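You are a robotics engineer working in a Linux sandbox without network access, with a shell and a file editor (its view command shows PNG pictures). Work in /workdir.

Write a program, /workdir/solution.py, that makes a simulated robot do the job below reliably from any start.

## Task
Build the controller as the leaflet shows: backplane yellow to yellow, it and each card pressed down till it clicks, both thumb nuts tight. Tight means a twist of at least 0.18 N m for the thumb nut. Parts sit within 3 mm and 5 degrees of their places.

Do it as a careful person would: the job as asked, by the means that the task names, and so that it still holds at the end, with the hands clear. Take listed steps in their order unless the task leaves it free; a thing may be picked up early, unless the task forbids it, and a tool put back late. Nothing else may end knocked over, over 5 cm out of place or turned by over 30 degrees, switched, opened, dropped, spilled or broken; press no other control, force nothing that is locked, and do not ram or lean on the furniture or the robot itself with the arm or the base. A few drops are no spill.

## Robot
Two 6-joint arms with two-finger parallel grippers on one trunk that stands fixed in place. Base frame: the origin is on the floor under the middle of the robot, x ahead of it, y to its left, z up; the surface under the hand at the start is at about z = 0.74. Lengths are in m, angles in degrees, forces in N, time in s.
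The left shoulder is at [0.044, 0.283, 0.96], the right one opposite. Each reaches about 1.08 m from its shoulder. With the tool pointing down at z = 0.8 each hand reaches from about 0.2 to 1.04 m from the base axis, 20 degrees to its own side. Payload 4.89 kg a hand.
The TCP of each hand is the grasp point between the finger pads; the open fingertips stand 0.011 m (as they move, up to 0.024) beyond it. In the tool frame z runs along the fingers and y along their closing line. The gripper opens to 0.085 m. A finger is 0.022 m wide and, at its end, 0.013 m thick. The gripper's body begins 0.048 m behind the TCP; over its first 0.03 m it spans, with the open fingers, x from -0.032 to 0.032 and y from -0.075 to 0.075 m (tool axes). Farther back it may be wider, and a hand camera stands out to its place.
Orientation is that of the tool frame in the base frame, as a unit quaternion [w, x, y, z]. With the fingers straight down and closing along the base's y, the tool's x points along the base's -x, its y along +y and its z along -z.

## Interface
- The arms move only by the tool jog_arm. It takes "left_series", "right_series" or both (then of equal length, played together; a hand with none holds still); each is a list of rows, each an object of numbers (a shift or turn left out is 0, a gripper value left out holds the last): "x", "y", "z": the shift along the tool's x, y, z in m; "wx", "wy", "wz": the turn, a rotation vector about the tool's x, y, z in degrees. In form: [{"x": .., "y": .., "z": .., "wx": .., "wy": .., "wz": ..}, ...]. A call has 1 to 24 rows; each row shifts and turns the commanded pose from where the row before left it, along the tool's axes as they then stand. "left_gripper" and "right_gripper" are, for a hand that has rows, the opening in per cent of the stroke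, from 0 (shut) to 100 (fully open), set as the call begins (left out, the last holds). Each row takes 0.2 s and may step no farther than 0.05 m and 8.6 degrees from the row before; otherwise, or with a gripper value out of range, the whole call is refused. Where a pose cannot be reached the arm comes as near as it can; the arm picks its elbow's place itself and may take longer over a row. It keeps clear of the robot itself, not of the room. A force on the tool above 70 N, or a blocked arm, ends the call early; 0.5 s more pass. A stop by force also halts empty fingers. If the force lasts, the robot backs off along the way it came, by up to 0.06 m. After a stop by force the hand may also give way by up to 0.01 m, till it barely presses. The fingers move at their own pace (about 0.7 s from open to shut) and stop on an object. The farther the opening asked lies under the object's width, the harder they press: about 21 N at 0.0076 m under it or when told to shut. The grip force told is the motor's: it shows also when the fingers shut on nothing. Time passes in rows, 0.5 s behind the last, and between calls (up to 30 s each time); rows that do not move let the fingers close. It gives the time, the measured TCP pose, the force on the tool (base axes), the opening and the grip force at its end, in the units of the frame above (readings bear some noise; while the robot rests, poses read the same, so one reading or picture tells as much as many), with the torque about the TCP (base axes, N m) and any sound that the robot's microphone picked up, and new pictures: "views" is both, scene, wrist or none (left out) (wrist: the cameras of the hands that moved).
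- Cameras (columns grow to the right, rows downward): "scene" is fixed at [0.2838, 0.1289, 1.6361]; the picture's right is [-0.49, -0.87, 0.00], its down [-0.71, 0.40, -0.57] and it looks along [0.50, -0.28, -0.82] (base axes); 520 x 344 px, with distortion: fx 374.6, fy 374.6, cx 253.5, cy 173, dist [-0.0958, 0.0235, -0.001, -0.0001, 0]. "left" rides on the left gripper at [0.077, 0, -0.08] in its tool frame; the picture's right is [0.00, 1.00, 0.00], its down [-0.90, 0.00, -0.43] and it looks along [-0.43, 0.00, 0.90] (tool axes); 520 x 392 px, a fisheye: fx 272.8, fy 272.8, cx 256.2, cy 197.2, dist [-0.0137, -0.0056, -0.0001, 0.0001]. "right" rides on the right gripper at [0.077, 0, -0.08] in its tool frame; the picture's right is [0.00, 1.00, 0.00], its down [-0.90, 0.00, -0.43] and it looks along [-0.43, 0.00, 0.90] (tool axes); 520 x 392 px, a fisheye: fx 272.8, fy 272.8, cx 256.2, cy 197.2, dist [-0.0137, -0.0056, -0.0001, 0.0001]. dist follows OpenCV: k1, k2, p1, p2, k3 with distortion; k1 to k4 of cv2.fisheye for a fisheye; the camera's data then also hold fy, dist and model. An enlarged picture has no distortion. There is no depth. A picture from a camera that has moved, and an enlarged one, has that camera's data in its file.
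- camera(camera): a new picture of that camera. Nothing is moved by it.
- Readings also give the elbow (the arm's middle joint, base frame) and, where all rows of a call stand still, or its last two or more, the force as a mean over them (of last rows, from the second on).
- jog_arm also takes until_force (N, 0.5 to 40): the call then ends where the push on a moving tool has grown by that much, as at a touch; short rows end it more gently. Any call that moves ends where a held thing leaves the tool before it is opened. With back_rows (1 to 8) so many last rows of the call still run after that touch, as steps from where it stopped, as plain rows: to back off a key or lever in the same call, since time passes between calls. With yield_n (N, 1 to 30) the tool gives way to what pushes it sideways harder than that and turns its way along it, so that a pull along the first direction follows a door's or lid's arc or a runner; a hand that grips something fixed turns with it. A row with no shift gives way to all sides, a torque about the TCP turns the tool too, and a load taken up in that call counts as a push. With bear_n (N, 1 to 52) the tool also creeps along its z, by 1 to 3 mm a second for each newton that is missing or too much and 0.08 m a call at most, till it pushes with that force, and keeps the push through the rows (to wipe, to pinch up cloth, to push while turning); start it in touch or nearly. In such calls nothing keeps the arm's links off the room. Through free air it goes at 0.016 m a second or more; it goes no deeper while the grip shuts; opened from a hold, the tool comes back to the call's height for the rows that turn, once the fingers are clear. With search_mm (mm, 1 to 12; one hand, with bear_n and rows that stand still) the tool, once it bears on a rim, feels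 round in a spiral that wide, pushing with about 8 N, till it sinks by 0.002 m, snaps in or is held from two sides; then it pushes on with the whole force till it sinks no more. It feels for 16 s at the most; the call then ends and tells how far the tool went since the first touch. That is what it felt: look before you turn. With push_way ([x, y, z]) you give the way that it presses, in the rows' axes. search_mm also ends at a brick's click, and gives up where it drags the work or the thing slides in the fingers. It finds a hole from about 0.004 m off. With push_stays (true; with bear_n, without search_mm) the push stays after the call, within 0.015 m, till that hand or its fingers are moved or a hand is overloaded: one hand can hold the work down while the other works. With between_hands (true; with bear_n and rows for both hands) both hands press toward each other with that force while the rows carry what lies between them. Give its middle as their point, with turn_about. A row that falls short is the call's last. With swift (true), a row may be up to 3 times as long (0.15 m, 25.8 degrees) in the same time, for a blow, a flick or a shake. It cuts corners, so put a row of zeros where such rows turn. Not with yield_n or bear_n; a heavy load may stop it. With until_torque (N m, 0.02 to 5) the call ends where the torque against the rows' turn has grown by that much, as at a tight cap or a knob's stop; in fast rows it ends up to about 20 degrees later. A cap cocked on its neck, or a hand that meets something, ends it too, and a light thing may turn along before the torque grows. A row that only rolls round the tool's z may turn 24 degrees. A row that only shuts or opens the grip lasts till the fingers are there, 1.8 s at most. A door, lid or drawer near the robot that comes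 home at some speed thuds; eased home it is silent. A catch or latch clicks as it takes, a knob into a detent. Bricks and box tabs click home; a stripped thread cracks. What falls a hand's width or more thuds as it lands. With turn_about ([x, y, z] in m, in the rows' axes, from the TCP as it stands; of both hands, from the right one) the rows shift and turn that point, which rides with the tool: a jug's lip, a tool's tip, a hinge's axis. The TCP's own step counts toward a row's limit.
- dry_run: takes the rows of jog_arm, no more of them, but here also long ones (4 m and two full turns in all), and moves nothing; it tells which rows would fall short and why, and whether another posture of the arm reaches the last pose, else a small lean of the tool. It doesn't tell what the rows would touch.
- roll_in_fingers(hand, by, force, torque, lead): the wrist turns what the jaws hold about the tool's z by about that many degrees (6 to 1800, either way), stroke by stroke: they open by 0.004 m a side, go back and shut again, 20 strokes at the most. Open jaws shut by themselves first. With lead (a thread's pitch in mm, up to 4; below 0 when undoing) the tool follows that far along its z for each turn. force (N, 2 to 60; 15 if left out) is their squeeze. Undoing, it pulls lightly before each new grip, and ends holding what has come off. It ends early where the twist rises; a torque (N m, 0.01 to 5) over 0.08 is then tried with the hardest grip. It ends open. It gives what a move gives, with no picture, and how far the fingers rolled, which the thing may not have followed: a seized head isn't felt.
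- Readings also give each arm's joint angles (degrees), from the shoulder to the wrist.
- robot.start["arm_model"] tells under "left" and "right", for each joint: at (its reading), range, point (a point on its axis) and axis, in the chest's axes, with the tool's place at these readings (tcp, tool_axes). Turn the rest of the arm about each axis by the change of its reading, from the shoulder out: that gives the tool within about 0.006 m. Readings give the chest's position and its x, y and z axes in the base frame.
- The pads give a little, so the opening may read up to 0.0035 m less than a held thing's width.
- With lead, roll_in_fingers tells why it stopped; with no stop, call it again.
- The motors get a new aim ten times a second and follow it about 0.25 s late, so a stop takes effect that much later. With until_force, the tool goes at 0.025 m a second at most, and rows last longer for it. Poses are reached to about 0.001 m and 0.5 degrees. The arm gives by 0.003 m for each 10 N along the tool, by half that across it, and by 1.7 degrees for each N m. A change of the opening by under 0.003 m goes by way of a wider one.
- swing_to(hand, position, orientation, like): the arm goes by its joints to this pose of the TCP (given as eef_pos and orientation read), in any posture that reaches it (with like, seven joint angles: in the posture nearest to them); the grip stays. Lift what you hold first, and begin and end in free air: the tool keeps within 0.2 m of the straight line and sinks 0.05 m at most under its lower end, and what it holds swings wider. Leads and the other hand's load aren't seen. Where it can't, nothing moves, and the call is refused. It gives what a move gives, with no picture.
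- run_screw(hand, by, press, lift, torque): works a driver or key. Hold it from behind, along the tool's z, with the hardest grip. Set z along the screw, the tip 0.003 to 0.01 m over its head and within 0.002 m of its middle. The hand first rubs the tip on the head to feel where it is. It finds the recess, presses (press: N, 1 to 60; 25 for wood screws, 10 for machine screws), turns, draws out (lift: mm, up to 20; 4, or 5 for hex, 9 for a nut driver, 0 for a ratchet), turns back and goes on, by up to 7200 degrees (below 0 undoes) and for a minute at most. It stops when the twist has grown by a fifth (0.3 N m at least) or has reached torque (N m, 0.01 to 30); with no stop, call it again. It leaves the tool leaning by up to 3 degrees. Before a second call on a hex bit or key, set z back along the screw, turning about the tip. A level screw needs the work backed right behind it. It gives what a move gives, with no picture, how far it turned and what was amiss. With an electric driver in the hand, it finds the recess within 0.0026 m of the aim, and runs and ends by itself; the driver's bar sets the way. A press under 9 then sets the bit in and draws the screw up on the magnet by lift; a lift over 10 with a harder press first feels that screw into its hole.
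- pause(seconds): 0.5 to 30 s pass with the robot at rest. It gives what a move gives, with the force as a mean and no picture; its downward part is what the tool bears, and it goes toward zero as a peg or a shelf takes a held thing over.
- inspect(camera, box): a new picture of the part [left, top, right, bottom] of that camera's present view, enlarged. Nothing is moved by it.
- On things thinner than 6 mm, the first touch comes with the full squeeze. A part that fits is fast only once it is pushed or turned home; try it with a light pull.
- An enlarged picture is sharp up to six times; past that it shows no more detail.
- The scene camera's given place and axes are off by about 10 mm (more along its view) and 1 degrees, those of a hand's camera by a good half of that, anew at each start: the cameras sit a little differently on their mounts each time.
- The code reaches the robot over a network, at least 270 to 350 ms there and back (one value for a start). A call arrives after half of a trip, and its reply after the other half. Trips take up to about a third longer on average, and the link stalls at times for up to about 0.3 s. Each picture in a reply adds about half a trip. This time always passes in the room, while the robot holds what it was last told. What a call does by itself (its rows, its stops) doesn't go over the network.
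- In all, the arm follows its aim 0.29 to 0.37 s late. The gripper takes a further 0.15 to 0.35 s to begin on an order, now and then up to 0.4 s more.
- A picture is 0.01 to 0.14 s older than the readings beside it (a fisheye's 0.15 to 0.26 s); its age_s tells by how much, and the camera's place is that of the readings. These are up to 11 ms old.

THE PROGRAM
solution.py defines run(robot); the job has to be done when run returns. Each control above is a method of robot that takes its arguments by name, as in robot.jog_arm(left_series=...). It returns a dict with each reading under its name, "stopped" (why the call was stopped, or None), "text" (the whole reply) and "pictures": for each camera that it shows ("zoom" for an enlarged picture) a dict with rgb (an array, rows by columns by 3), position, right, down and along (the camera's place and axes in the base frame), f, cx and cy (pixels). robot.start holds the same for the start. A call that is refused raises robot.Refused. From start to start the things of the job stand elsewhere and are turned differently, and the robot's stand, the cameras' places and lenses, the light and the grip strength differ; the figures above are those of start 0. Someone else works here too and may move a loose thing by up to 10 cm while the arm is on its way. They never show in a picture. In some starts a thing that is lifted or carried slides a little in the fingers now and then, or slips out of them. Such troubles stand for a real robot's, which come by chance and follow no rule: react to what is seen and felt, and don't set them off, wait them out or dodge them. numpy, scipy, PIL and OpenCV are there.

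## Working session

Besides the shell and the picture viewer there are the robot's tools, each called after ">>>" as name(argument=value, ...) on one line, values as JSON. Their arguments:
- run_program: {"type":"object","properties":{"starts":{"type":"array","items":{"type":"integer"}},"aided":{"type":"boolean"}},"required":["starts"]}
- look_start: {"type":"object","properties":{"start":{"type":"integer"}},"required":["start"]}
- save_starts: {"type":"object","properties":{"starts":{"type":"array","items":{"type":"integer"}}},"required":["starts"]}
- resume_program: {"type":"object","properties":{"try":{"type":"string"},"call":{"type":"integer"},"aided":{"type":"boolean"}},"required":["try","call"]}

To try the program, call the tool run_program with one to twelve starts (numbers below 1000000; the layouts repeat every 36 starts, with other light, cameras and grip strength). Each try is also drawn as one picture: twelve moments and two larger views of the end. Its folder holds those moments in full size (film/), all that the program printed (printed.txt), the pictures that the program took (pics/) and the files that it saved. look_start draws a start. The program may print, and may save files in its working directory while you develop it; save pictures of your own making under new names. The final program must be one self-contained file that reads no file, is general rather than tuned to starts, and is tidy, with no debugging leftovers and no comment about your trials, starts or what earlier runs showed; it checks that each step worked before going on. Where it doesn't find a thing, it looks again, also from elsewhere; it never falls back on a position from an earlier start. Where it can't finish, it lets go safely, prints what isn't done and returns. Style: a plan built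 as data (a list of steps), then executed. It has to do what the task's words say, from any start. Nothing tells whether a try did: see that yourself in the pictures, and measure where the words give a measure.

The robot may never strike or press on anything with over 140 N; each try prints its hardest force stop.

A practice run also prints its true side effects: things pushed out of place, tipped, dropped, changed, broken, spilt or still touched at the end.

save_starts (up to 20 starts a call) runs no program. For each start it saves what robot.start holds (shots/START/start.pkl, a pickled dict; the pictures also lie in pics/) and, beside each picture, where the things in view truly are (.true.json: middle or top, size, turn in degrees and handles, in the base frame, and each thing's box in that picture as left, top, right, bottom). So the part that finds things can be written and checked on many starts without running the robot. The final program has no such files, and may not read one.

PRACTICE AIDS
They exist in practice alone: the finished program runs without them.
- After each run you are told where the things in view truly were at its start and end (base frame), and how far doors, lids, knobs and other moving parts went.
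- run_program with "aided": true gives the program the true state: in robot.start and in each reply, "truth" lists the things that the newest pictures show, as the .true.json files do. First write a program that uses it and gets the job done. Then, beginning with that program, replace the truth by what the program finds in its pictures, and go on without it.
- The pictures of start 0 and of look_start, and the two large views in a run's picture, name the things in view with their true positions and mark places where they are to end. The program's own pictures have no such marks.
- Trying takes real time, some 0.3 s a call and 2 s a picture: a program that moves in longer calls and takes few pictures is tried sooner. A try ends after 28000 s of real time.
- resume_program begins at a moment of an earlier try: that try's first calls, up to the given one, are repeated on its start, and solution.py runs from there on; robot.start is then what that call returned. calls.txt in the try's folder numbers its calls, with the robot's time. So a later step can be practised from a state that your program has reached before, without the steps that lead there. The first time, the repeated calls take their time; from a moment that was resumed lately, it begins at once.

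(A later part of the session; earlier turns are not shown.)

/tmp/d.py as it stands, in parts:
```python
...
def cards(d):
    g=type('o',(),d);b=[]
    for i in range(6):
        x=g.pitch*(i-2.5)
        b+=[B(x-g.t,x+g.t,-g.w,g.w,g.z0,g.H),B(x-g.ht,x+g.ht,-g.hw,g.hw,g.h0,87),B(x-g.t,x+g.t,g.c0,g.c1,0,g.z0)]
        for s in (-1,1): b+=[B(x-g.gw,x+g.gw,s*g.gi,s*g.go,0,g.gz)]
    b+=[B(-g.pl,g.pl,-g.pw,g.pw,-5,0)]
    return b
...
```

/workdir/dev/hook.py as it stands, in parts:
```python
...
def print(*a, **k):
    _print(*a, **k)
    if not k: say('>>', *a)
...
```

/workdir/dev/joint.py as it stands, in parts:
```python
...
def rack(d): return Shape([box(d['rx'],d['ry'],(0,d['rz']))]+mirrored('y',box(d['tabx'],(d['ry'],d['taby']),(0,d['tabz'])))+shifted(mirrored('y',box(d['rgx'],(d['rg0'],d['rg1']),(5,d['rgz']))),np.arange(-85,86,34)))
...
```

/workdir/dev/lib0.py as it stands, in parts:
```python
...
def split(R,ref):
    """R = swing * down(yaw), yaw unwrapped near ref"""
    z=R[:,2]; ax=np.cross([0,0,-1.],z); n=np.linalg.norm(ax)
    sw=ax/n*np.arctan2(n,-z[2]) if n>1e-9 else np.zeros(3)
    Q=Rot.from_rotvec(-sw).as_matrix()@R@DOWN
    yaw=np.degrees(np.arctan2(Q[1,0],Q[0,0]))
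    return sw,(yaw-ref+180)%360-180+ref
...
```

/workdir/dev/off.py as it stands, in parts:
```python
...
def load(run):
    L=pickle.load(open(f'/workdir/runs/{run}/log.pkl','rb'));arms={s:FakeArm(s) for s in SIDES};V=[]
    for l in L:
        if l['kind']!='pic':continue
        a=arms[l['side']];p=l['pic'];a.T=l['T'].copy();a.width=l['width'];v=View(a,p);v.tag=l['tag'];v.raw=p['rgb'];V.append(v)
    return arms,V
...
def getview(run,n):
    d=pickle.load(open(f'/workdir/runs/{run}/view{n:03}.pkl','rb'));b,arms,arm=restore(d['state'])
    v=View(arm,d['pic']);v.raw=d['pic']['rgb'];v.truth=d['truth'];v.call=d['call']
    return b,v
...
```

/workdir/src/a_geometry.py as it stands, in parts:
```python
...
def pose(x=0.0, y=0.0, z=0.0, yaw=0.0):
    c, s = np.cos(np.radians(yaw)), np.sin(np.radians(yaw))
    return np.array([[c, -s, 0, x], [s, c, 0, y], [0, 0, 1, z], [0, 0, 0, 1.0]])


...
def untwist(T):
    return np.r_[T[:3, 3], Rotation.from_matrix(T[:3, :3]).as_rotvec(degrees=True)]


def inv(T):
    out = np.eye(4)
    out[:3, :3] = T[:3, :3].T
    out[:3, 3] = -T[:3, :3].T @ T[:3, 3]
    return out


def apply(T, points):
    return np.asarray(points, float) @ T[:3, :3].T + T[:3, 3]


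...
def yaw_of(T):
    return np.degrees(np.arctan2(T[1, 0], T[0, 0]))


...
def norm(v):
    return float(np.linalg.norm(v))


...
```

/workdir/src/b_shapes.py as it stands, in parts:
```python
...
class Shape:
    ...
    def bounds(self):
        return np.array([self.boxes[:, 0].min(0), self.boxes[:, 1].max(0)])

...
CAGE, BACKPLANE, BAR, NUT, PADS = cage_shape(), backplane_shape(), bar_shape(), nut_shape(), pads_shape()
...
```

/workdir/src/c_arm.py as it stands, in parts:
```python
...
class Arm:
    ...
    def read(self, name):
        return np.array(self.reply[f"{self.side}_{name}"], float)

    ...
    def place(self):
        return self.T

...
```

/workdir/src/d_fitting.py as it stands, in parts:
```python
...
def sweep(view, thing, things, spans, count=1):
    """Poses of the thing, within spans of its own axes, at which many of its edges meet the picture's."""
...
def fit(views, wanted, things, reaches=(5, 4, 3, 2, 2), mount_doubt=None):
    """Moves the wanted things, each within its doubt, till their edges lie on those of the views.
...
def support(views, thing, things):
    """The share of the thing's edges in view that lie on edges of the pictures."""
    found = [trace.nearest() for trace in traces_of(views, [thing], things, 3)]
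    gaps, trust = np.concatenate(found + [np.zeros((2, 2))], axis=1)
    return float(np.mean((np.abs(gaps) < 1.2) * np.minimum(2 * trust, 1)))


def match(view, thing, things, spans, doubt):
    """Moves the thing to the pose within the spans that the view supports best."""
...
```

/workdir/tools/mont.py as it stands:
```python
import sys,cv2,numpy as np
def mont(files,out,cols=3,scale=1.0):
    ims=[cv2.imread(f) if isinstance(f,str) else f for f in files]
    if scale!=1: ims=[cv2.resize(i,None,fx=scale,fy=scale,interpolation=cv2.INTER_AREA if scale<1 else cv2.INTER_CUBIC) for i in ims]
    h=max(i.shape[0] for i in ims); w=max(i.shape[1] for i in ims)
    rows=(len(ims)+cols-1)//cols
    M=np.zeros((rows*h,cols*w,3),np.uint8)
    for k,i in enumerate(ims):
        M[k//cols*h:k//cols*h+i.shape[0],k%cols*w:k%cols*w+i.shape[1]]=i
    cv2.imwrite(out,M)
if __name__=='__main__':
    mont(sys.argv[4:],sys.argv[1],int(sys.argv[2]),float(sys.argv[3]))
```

View /workdir/v/a.png

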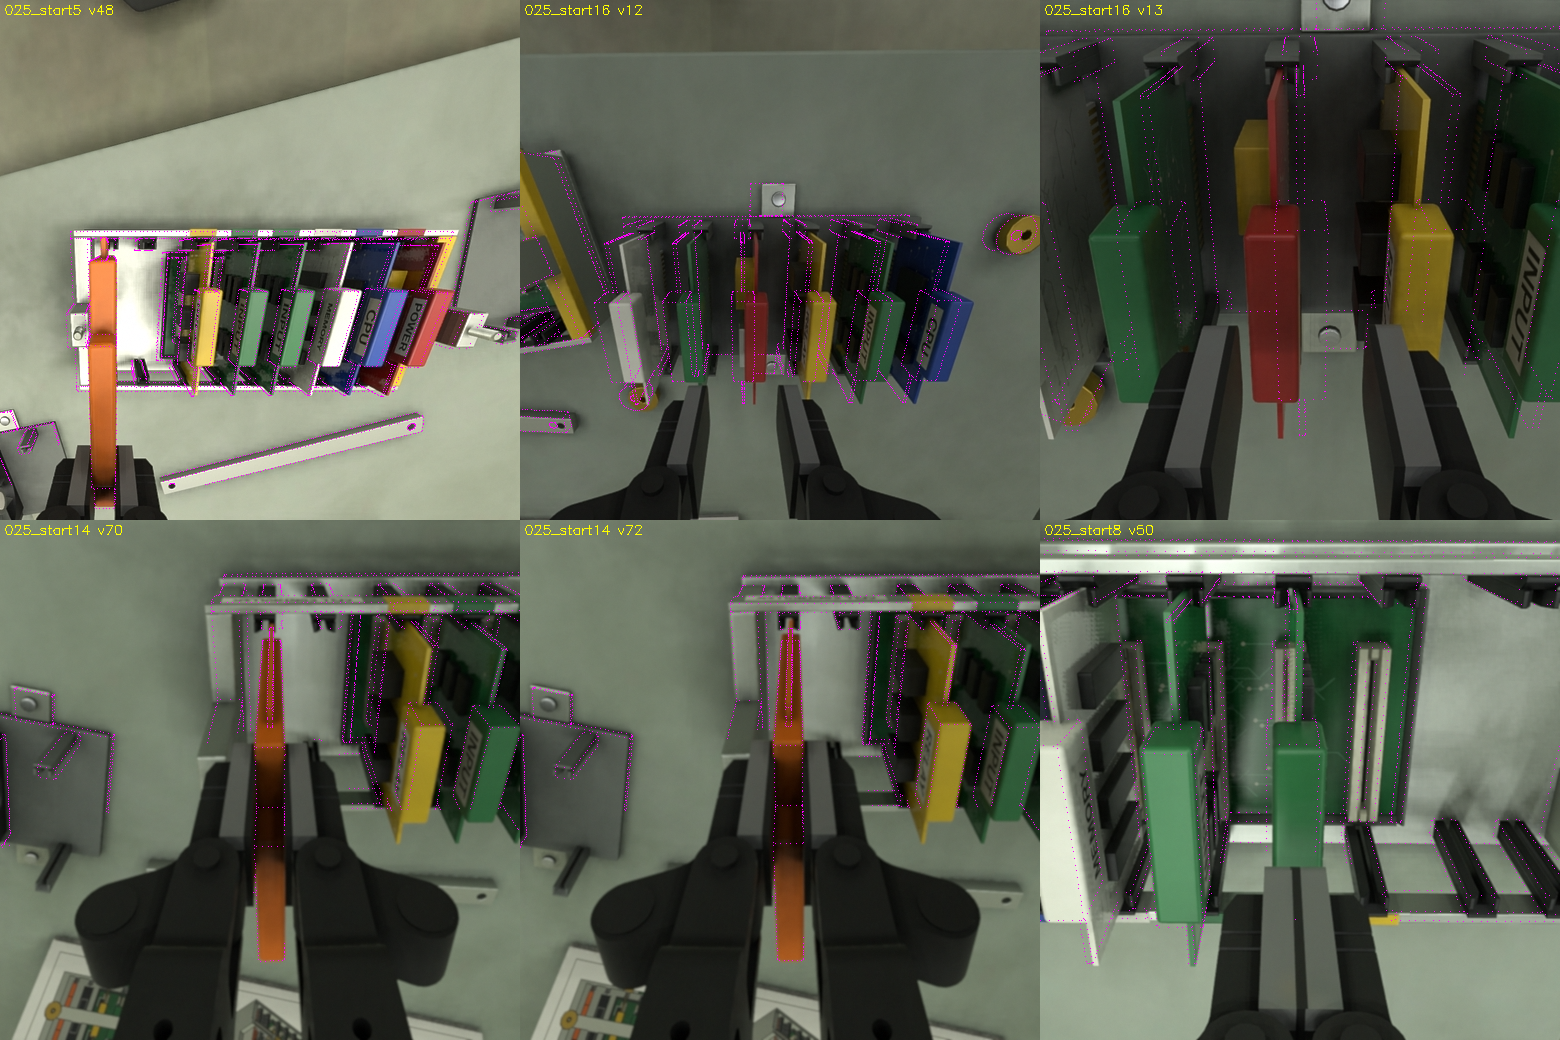

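```bash
cd /workdir && cat > dev/slides.py <<'E'
exec(open('/workdir/dev/off.py').read())
np.set_printoptions(precision=1)
for run in sorted(glob.glob('/workdir/runs/'+sys.argv[1])):
    run=run.split('/')[-1];out=[];last=None
    for f in sorted(glob.glob(f'/workdir/runs/{run}/view*.pkl')):
        d=pickle.load(open(f,'rb'));st=d['state']
        held=[t for t in st['things'] if isinstance(t[3],str)]
        if not held or not d['truth']: last=None;continue
        name,shape,p,h,k=held[0]
        if last is None or last[0]!=k: last=(k,p)
        else: p=last[1]
        T=st['arms'][h][0];P=T@p;c=apply(P,eval(shape).bounds.mean(0))
        ts=[t for t in d['truth'] if name.split()[0] in t['name']]
        if not ts: continue
        t=min(ts,key=lambda t:norm(np.array(t['centre'])*1000-c));e=T[:3,:3].T@(np.array(t['centre'])*1000-c)
        if max(abs(e[0]),abs(e[2]))>float(sys.argv[2]) or t['tilt']>1: out.append(f"v{f[-7:-4]} {name.split()[0]} {e} t{t['tilt']}")
    print(run,*out,sep=' | ')
E
python3 dev/slides.py '02[245]_*' 2.2
```

```text
022_start0 | v028 green [-2.7 -0.2  0.6] t1 | v030 green [-1.8 -1.1  2.8] t1
022_start1 | v018 red [ 3.  -3.6  3. ] t0 | v022 blue [-0.5 -2.3  3.3] t0 | v032 green [-2.8 -1.6  2.4] t1 | v033 green [-3.2  0.4  0.9] t1 | v034 green [-3.7  0.7  1. ] t1 | v035 green [-3.  -0.7  0.8] t0
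022_start5 | v008 backplane [-2.3 -0.7 -1.8] t0 | v014 red [ 0.8 -1.6 -2.5] t1
024_start0 | v028 green [-2.4  0.5  0.3] t1
024_start1 | v020 blue [ 2.5 -0.7 -0.5] t0 | v028 green [-2.8  1.   1.4] t1 | v056 thumb [-2.9  1.4 -0.3] t0 | v057 thumb [-2.4  1.6 -0.2] t0 | v060 thumb [ 3.1 -0.6 -1.3] t0 | v061 thumb [ 3.1 -0.3 -0.3] t0
024_start3 | v029 blue [ 1.  -1.2  2.2] t2
024_start4 | v013 backplane [ 1.  -0.4  5.4] t1
024_start6 | v014 backplane [ 0.7  0.2 -0.1] t4
024_start7
025_start11
025_start12 | v019 red [-1.5  0.4  1. ] t2 | v040 green [-0.  -0.9 -2.3] t1 | v047 green [ 1.2 -0.7 -0.5] t2
025_start13 | v009 backplane [ 0.  -0.9  2.4] t0 | v012 red [-2.3 -0.8 -0.6] t1 | v030 green [-2.4 -1.5 -0.3] t0 | v031 green [-3.9 -1.  -0.4] t0 | v037 green [-2.2  0.7 -0.2] t0
025_start14 | v025 blue [ 3.5 -0.1  1.6] t1 | v031 white [ 2.6 -1.9  2.2] t1 | v063 yellow [ 3.1 -1.2 -0.9] t0 | v075 air [ 2.7  0.5 -1.3] t1
025_start15
025_start16 | v011 backplane [2.9 0.2 0.6] t0
025_start3
025_start4 | v012 backplane [0.8 0.3 5.5] t0 | v013 backplane [0.8 0.1 6.3] t0 | v030 white [-0.8  1.3  6.2] t0 | v031 white [-1.7 -0.   5.9] t0 | v034 green [-0.  -0.6  4.3] t0 | v035 green [0.1 0.3 3.9] t0 | v040 green [-0.5  0.3  5.2] t0 | v041 green [-1.5 -0.3  5.9] t0
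025_start5 | v022 white [-4.8  0.   2.2] t1 | v023 white [-5.3  1.   2.6] t1 | v050 air [-3.1  0.2 -0.2] t0
025_start6 | v012 red [-2.2 -1.  -0.4] t0 | v017 blue [ 1.6 -0.   2.9] t0
025_start8 | v013 backplane [-3.4 -1.1 -2.3] t0 | v018 red [ 2.9 -1.9 -0.1] t0 | v037 green [ 5.4  0.4 -0.7] t0 | v038 green [ 2.3 -0.8 -1.4] t0 | v046 green [ 2.3  1.  -0.1] t0 | v053 yellow [ 1.2 -2.7  3. ] t0
025_start9 | v016 backplane [ 0.9 -1.2  2.5] t0 | v047 yellow [3.3 0.3 0.6] t1 | v069 thumb [-0.8 -1.3  2.4] t1
```

```bash
cd /workdir && cat > dev/ev.py <<'E'
exec(open('/workdir/dev/off.py').read())
import re
np.set_printoptions(precision=1)
def cases(pattern):
    for f in sorted(glob.glob(f'/workdir/runs/{pattern}/log.txt')):
        run=f.split('/')[-2]
        for l in open(f):
            m=re.match(r'\[\d+ \d+s v(\d+)\]   fit (.*?) (HELD)? \[',l)
            if m: yield run,int(m[1]),m[2].strip(),bool(m[3])
def true_of(v,t):
    c=apply(t.place,t.shape.bounds.mean(0));key='card cage' if t.name=='cage' else t.name.split()[0]
    ts=[k for k in v.truth if key in k['name']]
    if not ts: return None
    return min(ts,key=lambda k:norm(np.array(k['centre'])*1000-c))
def error(v,t):
    k=true_of(v,t)
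    if not k: return np.full(4,np.nan)
    c=t.shape.bounds.mean(0)
    if 'card' in t.name and 'cage' not in t.name: c[0]+=(k['size'][0]*1000-12)/2 if abs(k['tilt'])<3 else 0
    return np.r_[t.place[:3,:3].T@(apply(t.place,c)-np.array(k['centre'])*1000),0 if t.shape is NUT else (yaw_of(t.place)-k['yaw']+90)%180-90]
def target(b,v,name,held):
    ts=[t for t in b.things if t.name==name and (isinstance(t.holder,FakeArm)==held)]
    return min(ts,key=lambda t:norm((t.place-v.tool)[:2,3]))
def stats(E):
    for k,e in E.items():
        e=np.array(e);print(f"{k:22} n={len(e):3} mean",np.nanmean(e,0),'sd',np.nanstd(e,0),'max',np.nanmax(np.abs(e),0))
E
cat > /tmp/t.py <<'E'
exec(open('/workdir/dev/ev.py').read())
b,v=getview('025_start16',12);rack=[t for t in b.things if t.name=='card rack'][0];cards=[t for t in b.things if t.holder is rack]
print([error(v,c) for c in cards]);p0=rack.pose
for p in [p0]+sweep(v,rack,b.things,(12,12,0,0,0,4),6):
    rack.pose=p;s0=support([v],rack,b.things);fit([v],{rack:(5,5,.05,.02,.02,3)},b.things,(6,4,3,2,2));print(untwist(inv(p0)@p),untwist(inv(p0)@rack.pose),round(s0,2),round(support([v],rack,b.things),2),error(v,cards[0]))
print([c.pose[:3,3] for c in cards])
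E
python3 /tmp/t.py
```

```text
[array([ 1.3, -0.3,  0.3,  0.1]), array([ 1.3, -0.5,  0.3,  0.1]), array([ 1.3, -0.1,  0.3,  0.1]), array([ 1.3, -0.4,  0.3,  0.1]), array([ 1.3, -0.2,  0.3,  0.1]), array([ 1.8, -0.4,  0.3,  0.1])]
[0. 0. 0. 0. 0. 0.] [-0.3  0.1  0.   0.   0.   0.6] 0.28 0.29 [0.9 0.  0.3 0.7]
[-7.2  1.   0.   0.   0.   0. ] [-6.9  0.7 -0.  -0.   0.   0. ] 0.68 0.72 [-5.6  0.4  0.3  0.2]
[-6.4 -2.   0.   0.   0.  -0.8] [-6.9  0.6 -0.  -0.   0.   0. ] 0.5 0.72 [-5.6  0.4  0.3  0.2]
[-6.4 -5.   0.   0.   0.  -0.8] [-6.8 -4.6 -0.  -0.   0.  -0.2] 0.45 0.48 [-5.5 -5.   0.3 -0.1]
[-7.2  4.   0.   0.   0.   0. ] [-6.9  0.9 -0.  -0.   0.   0.1] 0.5 0.72 [-5.6  0.6  0.3  0.2]
[-6.4  9.   0.   0.   0.  -0.8] [-6.8  8.8 -0.   0.   0.  -0.1] 0.44 0.47 [-5.6  8.5  0.3  0. ]
[-6.4 -8.   0.   0.   0.  -0.8] [-6.8 -7.6 -0.   0.   0.  -0.4] 0.42 0.44 [-5.5 -8.1  0.3 -0.2]
[array([17.,  0.,  5.]), array([-85.,   0.,   5.]), array([85.,  0.,  5.]), array([-51.,   0.,   5.]), array([51.,  0.,  5.]), array([-17.,   0.,   5.])]
```

```bash
cd /workdir && ls && wc -l src/*.py dev/*.py tools/*
```

```text
dev
pics
runs
shots
solution.py
src
start0
tools
v
   102 src/a_geometry.py
   171 src/b_shapes.py
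   176 src/c_arm.py
   321 src/d_fitting.py
    66 src/e_planning.py
    57 src/f_plan.py
   271 src/g_bench.py
   309 src/h_job.py
    10 src/z_run.py
    28 dev/cal1.py
    12 dev/common.py
    47 dev/e4.py
    17 dev/e5.py
    26 dev/ev.py
   100 dev/fit0.py
    76 dev/hook.py
   116 dev/joint.py
    11 dev/lay.py
    97 dev/lib0.py
    15 dev/meas.py
    65 dev/off.py
    32 dev/plan_all.py
     9 dev/see.py
    17 dev/slides.py
     6 dev/why.py
    24 dev/x1.py
    15 dev/x2.py
    15 dev/x3.py
     3 tools/build.py
     3 tools/bx.sh
     9 tools/ed.py
    11 tools/logpics.py
    12 tools/mont.py
    14 tools/tab.py
  2263 total
```

```bash
cd /workdir && cat src/a_geometry.py src/b_shapes.py
```

```text
"""Builds the controller of the leaflet: backplane, six cards, filter, fan, bar and two thumb nuts.

Lengths are in mm and angles in degrees; poses are 4 x 4 matrices. Parts are found by fitting
their edges to the pictures of the hand cameras, which are first calibrated on the fingers.
"""
import collections
import contextlib
import copy
import functools
import itertools
import re
from dataclasses import dataclass, replace

import cv2
import numpy as np
from scipy.ndimage import median_filter
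from scipy.optimize import linear_sum_assignment
from scipy.spatial.transform import Rotation

TABLE = 740.0
SIDES = ("right", "left")


class Trouble(Exception):
    """A step did not go as it should."""


# ---------------------------------------------------------------- poses

def pose(x=0.0, y=0.0, z=0.0, yaw=0.0):
    c, s = np.cos(np.radians(yaw)), np.sin(np.radians(yaw))
    return np.array([[c, -s, 0, x], [s, c, 0, y], [0, 0, 1, z], [0, 0, 0, 1.0]])


def turn(x=0.0, y=0.0, z=0.0):
    """The pose of a rotation vector."""
    T = np.eye(4)
    T[:3, :3] = cv2.Rodrigues(np.radians([float(x), float(y), float(z)]))[0]
    return T


def twist(v):
    """The pose of a shift and a rotation vector."""
    T = turn(*v[3:])
    T[:3, 3] = v[:3]
    return T


def untwist(T):
    return np.r_[T[:3, 3], Rotation.from_matrix(T[:3, :3]).as_rotvec(degrees=True)]


def inv(T):
    out = np.eye(4)
    out[:3, :3] = T[:3, :3].T
    out[:3, 3] = -T[:3, :3].T @ T[:3, 3]
    return out


def apply(T, points):
    return np.asarray(points, float) @ T[:3, :3].T + T[:3, 3]


def nudged(T, v):
    """T shifted and turned about its own origin, along the base's axes."""
    out = turn(*v[3:]) @ T
    out[:3, 3] = T[:3, 3] + v[:3]
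    return out


def offset(A, B):
    """The nudge that takes A to B."""
    spin = Rotation.from_matrix(B[:3, :3] @ A[:3, :3].T).as_rotvec(degrees=True)
    return np.r_[B[:3, 3] - A[:3, 3], spin]


def raised(T, height):
    return pose(z=height) @ T


def yaw_of(T):
    return np.degrees(np.arctan2(T[1, 0], T[0, 0]))


def tilt_of(T):
    return np.degrees(np.arccos(np.clip(T[2, 2], -1, 1)))


def wrap(angle):
    return (angle + 180) % 360 - 180


def norm(v):
    return float(np.linalg.norm(v))


def cross(a, b):
    return np.array([a[1] * b[2] - a[2] * b[1], a[2] * b[0] - a[0] * b[2], a[0] * b[1] - a[1] * b[0]])


DOWN = np.diag([-1.0, 1, -1, 1])
MOUNT = pose(77, 0, -80) @ turn(y=-25.5) @ pose(yaw=90)


# ---------------------------------------------------------------- shapes

def box(x, y, z):
    """A box from three ranges; a single number stands for a range to both sides."""
    return np.array([np.sort([-r, r] if np.isscalar(r) else r) for r in (x, y, z)], float).T


def mirrored(axis, *boxes):
    flip = np.where(np.arange(3) == "xy".index(axis), -1, 1)
    return [*boxes, *(np.sort(b * flip, axis=0) for b in boxes)]


def shifted(boxes, xs):
    return [b + [x, 0, 0] for x in xs for b in boxes]


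def ring(x, z, radius, count=12):
    angles = np.linspace(0, 2 * np.pi, count + 1)
    points = np.c_[x + radius * np.cos(angles), radius * np.sin(angles), np.full(count + 1, z)]
    return list(zip(points, points[1:]))


def corners(b):
    return np.array(list(itertools.product(*b.T)))


def outline(boxes):
    return [(c[i], c[i | bit]) for c in map(corners, boxes) for i in range(8) for bit in (1, 2, 4) if not i & bit]


def dotted(lines, spacing):
    """The lines cut into short pieces."""
    pieces = []
    for a, b in np.array(lines, float):
        count = max(1, round(norm(b - a) / spacing))
        pieces += [a + np.outer([k + 0.12, k + 0.88], b - a) / count for k in range(count)]
    return np.array(pieces)


def hidden(points, eye, boxes):
    """Which of the points the boxes hide from the eye."""
    rays = (eye - points)[:, None]
    rays = np.where(np.abs(rays) < 1e-9, 1e-9, rays)
    low, high = (boxes[:, 0] + 0.15 - points[:, None]) / rays, (boxes[:, 1] - 0.15 - points[:, None]) / rays
    enter, leave = np.minimum(low, high).max(2), np.maximum(low, high).min(2)
    return ((enter < leave) & (leave > 0) & (enter < 1)).any(1)


def spots(xs, ys, z):
    return [(x, y, z) for x in xs for y in ys]


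class Shape:
    """Solid boxes, and the pieces of edge and coloured spots by which they are recognised."""

    def __init__(self, boxes, lines=None, spacing=8.0, **colours):
        self.boxes = np.array(boxes)
        self.pieces = dotted(outline(boxes) if lines is None else lines, spacing)
        self.colours = {colour: np.array(points, float) for colour, points in colours.items()}

    @property
    def bounds(self):
        return np.array([self.boxes[:, 0].min(0), self.boxes[:, 1].max(0)])

    def holding(self, part, slot, *colours):
        """This shape with a part that stands in one of its slots."""
        both, shift = copy.copy(self), [slot, 0, HOLDER_FLOOR]
        both.boxes, both.pieces = np.r_[self.boxes, part.boxes + shift], np.r_[self.pieces, part.pieces + shift]
        both.colours = self.colours | {colour: part.colours[colour] + shift for colour in colours}
        return both


@dataclass(eq=False)
class Thing:
    """A thing in the room. Its pose is given in the frame of the arm or thing that holds it, else in the base's."""
    name: str
    shape: Shape
    pose: np.ndarray = None
    holder: object = None
    step: object = None

    @property
    def place(self):
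        return self.holder.place @ self.pose if self.holder else self.pose

    def hand_to(self, holder):
        self.pose, self.holder = inv(holder.place) @ self.place if holder else self.place, holder


# Each part's origin is the middle of its underside. In the finished controller all parts lie as
# the cage does: x along it, away from its yellow end.
CARD_SLOTS = (-98, -70, -42, -14, 14, 42)
FAN_SLOT, FILTER_SLOT, STUD = 78, 104, 124
RACK_SLOTS, STAND_SLOTS, HOLDER_FLOOR = (-85, -51, -17, 17, 51, 85), (25, -25), 5


def cage_shape():
    frame = [box(130, 58, (0.5, 6.5)), *mirrored("y", box(130, (54, 58), (45.3, 57))),
             *mirrored("x", box((118.3, 130), 54, (6.5, 57)), box((118.3, 130), 10.7, (57, 101.3))),
             *shifted(mirrored("y", box(4.6, (46.4, 53.8), (6.5, 58.2))), CARD_SLOTS + (FAN_SLOT, FILTER_SLOT)),
             box((-116.8, -113), 45, (6.5, 12)), box((56, 60), 45, (6.5, 12)),
             *mirrored("y", box((-113, 56), (41.1, 45), (6.5, 12)))]
    marks = [((x + side, -58, 57), (x + side, -54, 57)) for x in CARD_SLOTS for side in (-9, 9)]
    return Shape(frame + shifted([box(3, 3, (101, 118))], (-STUD, STUD)), outline(frame) + marks,
                 yellow=spots([-124], [-45, -35, -25, 25, 35, 45], 57))


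def holder_shape(length, slots):
    guides = shifted(mirrored("y", box(4.8, (46, 53.8), (4.2, 39))), slots)
    return Shape([box(length, 56, (0, 4.2)), *mirrored("y", box(11.4, (56, 77.3), (0, 2))), *guides],
                 dark=spots([5 - length, 0, length - 5], [-45, -20, 20, 45], 4.2), white=spots([-7, 7], [-72, 72], 2))


def card_shape(colour):
    board = [box(0.9, 49.8, (8.5, 73)), box(5.8, 23.6, (69.7, 86.6))]
    handle = spots([0], [-16, -8, 0, 8, 16], 86.6) + spots([-5.8], [-12, -6, 0, 6, 12], 80)
    return Shape(board + [box(0.9, (-35, 22.5), (0, 8.5))], outline(board), 5.0, **{colour: handle})


def cassette_shape(thickness, colour):
    return Shape([box(thickness, 43.8, (0, 79.2)), box(min(thickness, 5.9), 23.5, (79.2, 93.4)),
                  *mirrored("y", box(0.8, (43.8, 50), (2, 69.5)))], spacing=5.0,
                 **{colour: spots([0], [-16, 0, 16], 93.4) + spots([0], [-35, 35], 79.2)})


def backplane_shape():
    solid = [box(83.8, 41, (0, 1.6)), *shifted([box(5.3, (-38.4, 26.4), (1.6, 11.2))], range(-70, 71, 28))]
    slots = [((x + side, -34, 11.2), (x + side, 22, 11.2)) for x in range(-70, 71, 28) for side in (-1.5, 1.5)]
    return Shape(solid, outline(solid) + slots, yellow=spots([-80], range(-30, 31, 15), 1.6),
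                 green=spots(range(-56, 57, 28), [-25, 0, 35], 1.6))


def bar_shape():
    solid = [box(135, 8.9, (0, 9.7))]
    return Shape(solid, outline(solid) + ring(-STUD, 9.7, 3.9, 8) + ring(STUD, 9.7, 3.9, 8),
                 even=spots(range(-105, 106, 15), [0], 9.7), bare=spots(range(-120, 121, 20), [-26, 26], 0))


def nut_shape():
    return Shape([box(12.2, 4.5, (0, 13.6)), box(4.5, 12.2, (0, 13.6)), box(9.1, 9.1, (0, 13.6))],
                 ring(0, 13.6, 13.4, 16) + ring(0, 0, 13.2, 16) + ring(0, 13.6, 3.5, 8),
                 yellow=[a for a, _ in ring(0, 13.6, 8.5, 8)])


def pads_shape():
    """The pads of the open fingers and the rim of the palm, in the tool frame."""
    lines = np.array([((11, 49.2, -26.4), (11, 49.2, 7)), ((11, 44.1, -26.4), (11, 44.1, 7)),
                      ((-11, 42.7, -24.4), (-11, 42.7, 7)), ((-7, 42.7, 11.1), (7, 42.7, 11.1)),
                      ((8.7, 44.2, 10.6), (8.7, 49.2, 10.6)), ((11, 44.5, -26.4), (11, 49.7, -26.4)),
                      ((15, 10, -52.1), (15, 19, -52.1))])
    return Shape([box(1, 1, (-200, -199))], [*lines, *(lines * [1, -1, 1])], 4.0)


CAGE, BACKPLANE, BAR, NUT, PADS = cage_shape(), backplane_shape(), bar_shape(), nut_shape(), pads_shape()
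RACK, STAND = holder_shape(102, RACK_SLOTS), holder_shape(50, STAND_SLOTS)
FAN, FILTER = cassette_shape(8.8, "dark"), cassette_shape(3.9, "orange")
CARDS = {colour: card_shape(colour) for colour in ("red", "blue", "white", "green", "yellow")}
LOADED_RACK = functools.reduce(lambda rack, slot: rack.holding(CARDS["red"], slot), RACK_SLOTS, RACK)
LOADED_STAND = STAND.holding(FAN, STAND_SLOTS[0]).holding(FILTER, STAND_SLOTS[1], "orange")
FULL_CAGE = Shape([box(130, 58, (0, 60)), box(110, 50, (60, 90)), box(135, 24, (90, 112))])


def hand_in_view(opening):
    """Boxes that cover what the fingers and the palm hide from the hand's own camera."""
    inner, tip = opening / 2 + 0.3, fingertip(opening)
    return np.array(mirrored("y", box(12, (inner, inner + 7.5), (-20, tip + 1)),
                             box(12, (inner + 7, inner + 14), (-20, tip - 4)),
                             box(19, (inner - 0.12 * opening, inner + 42), (-80, tip - 38)))
                    + [box(16, 45, (-80, -51))])
```

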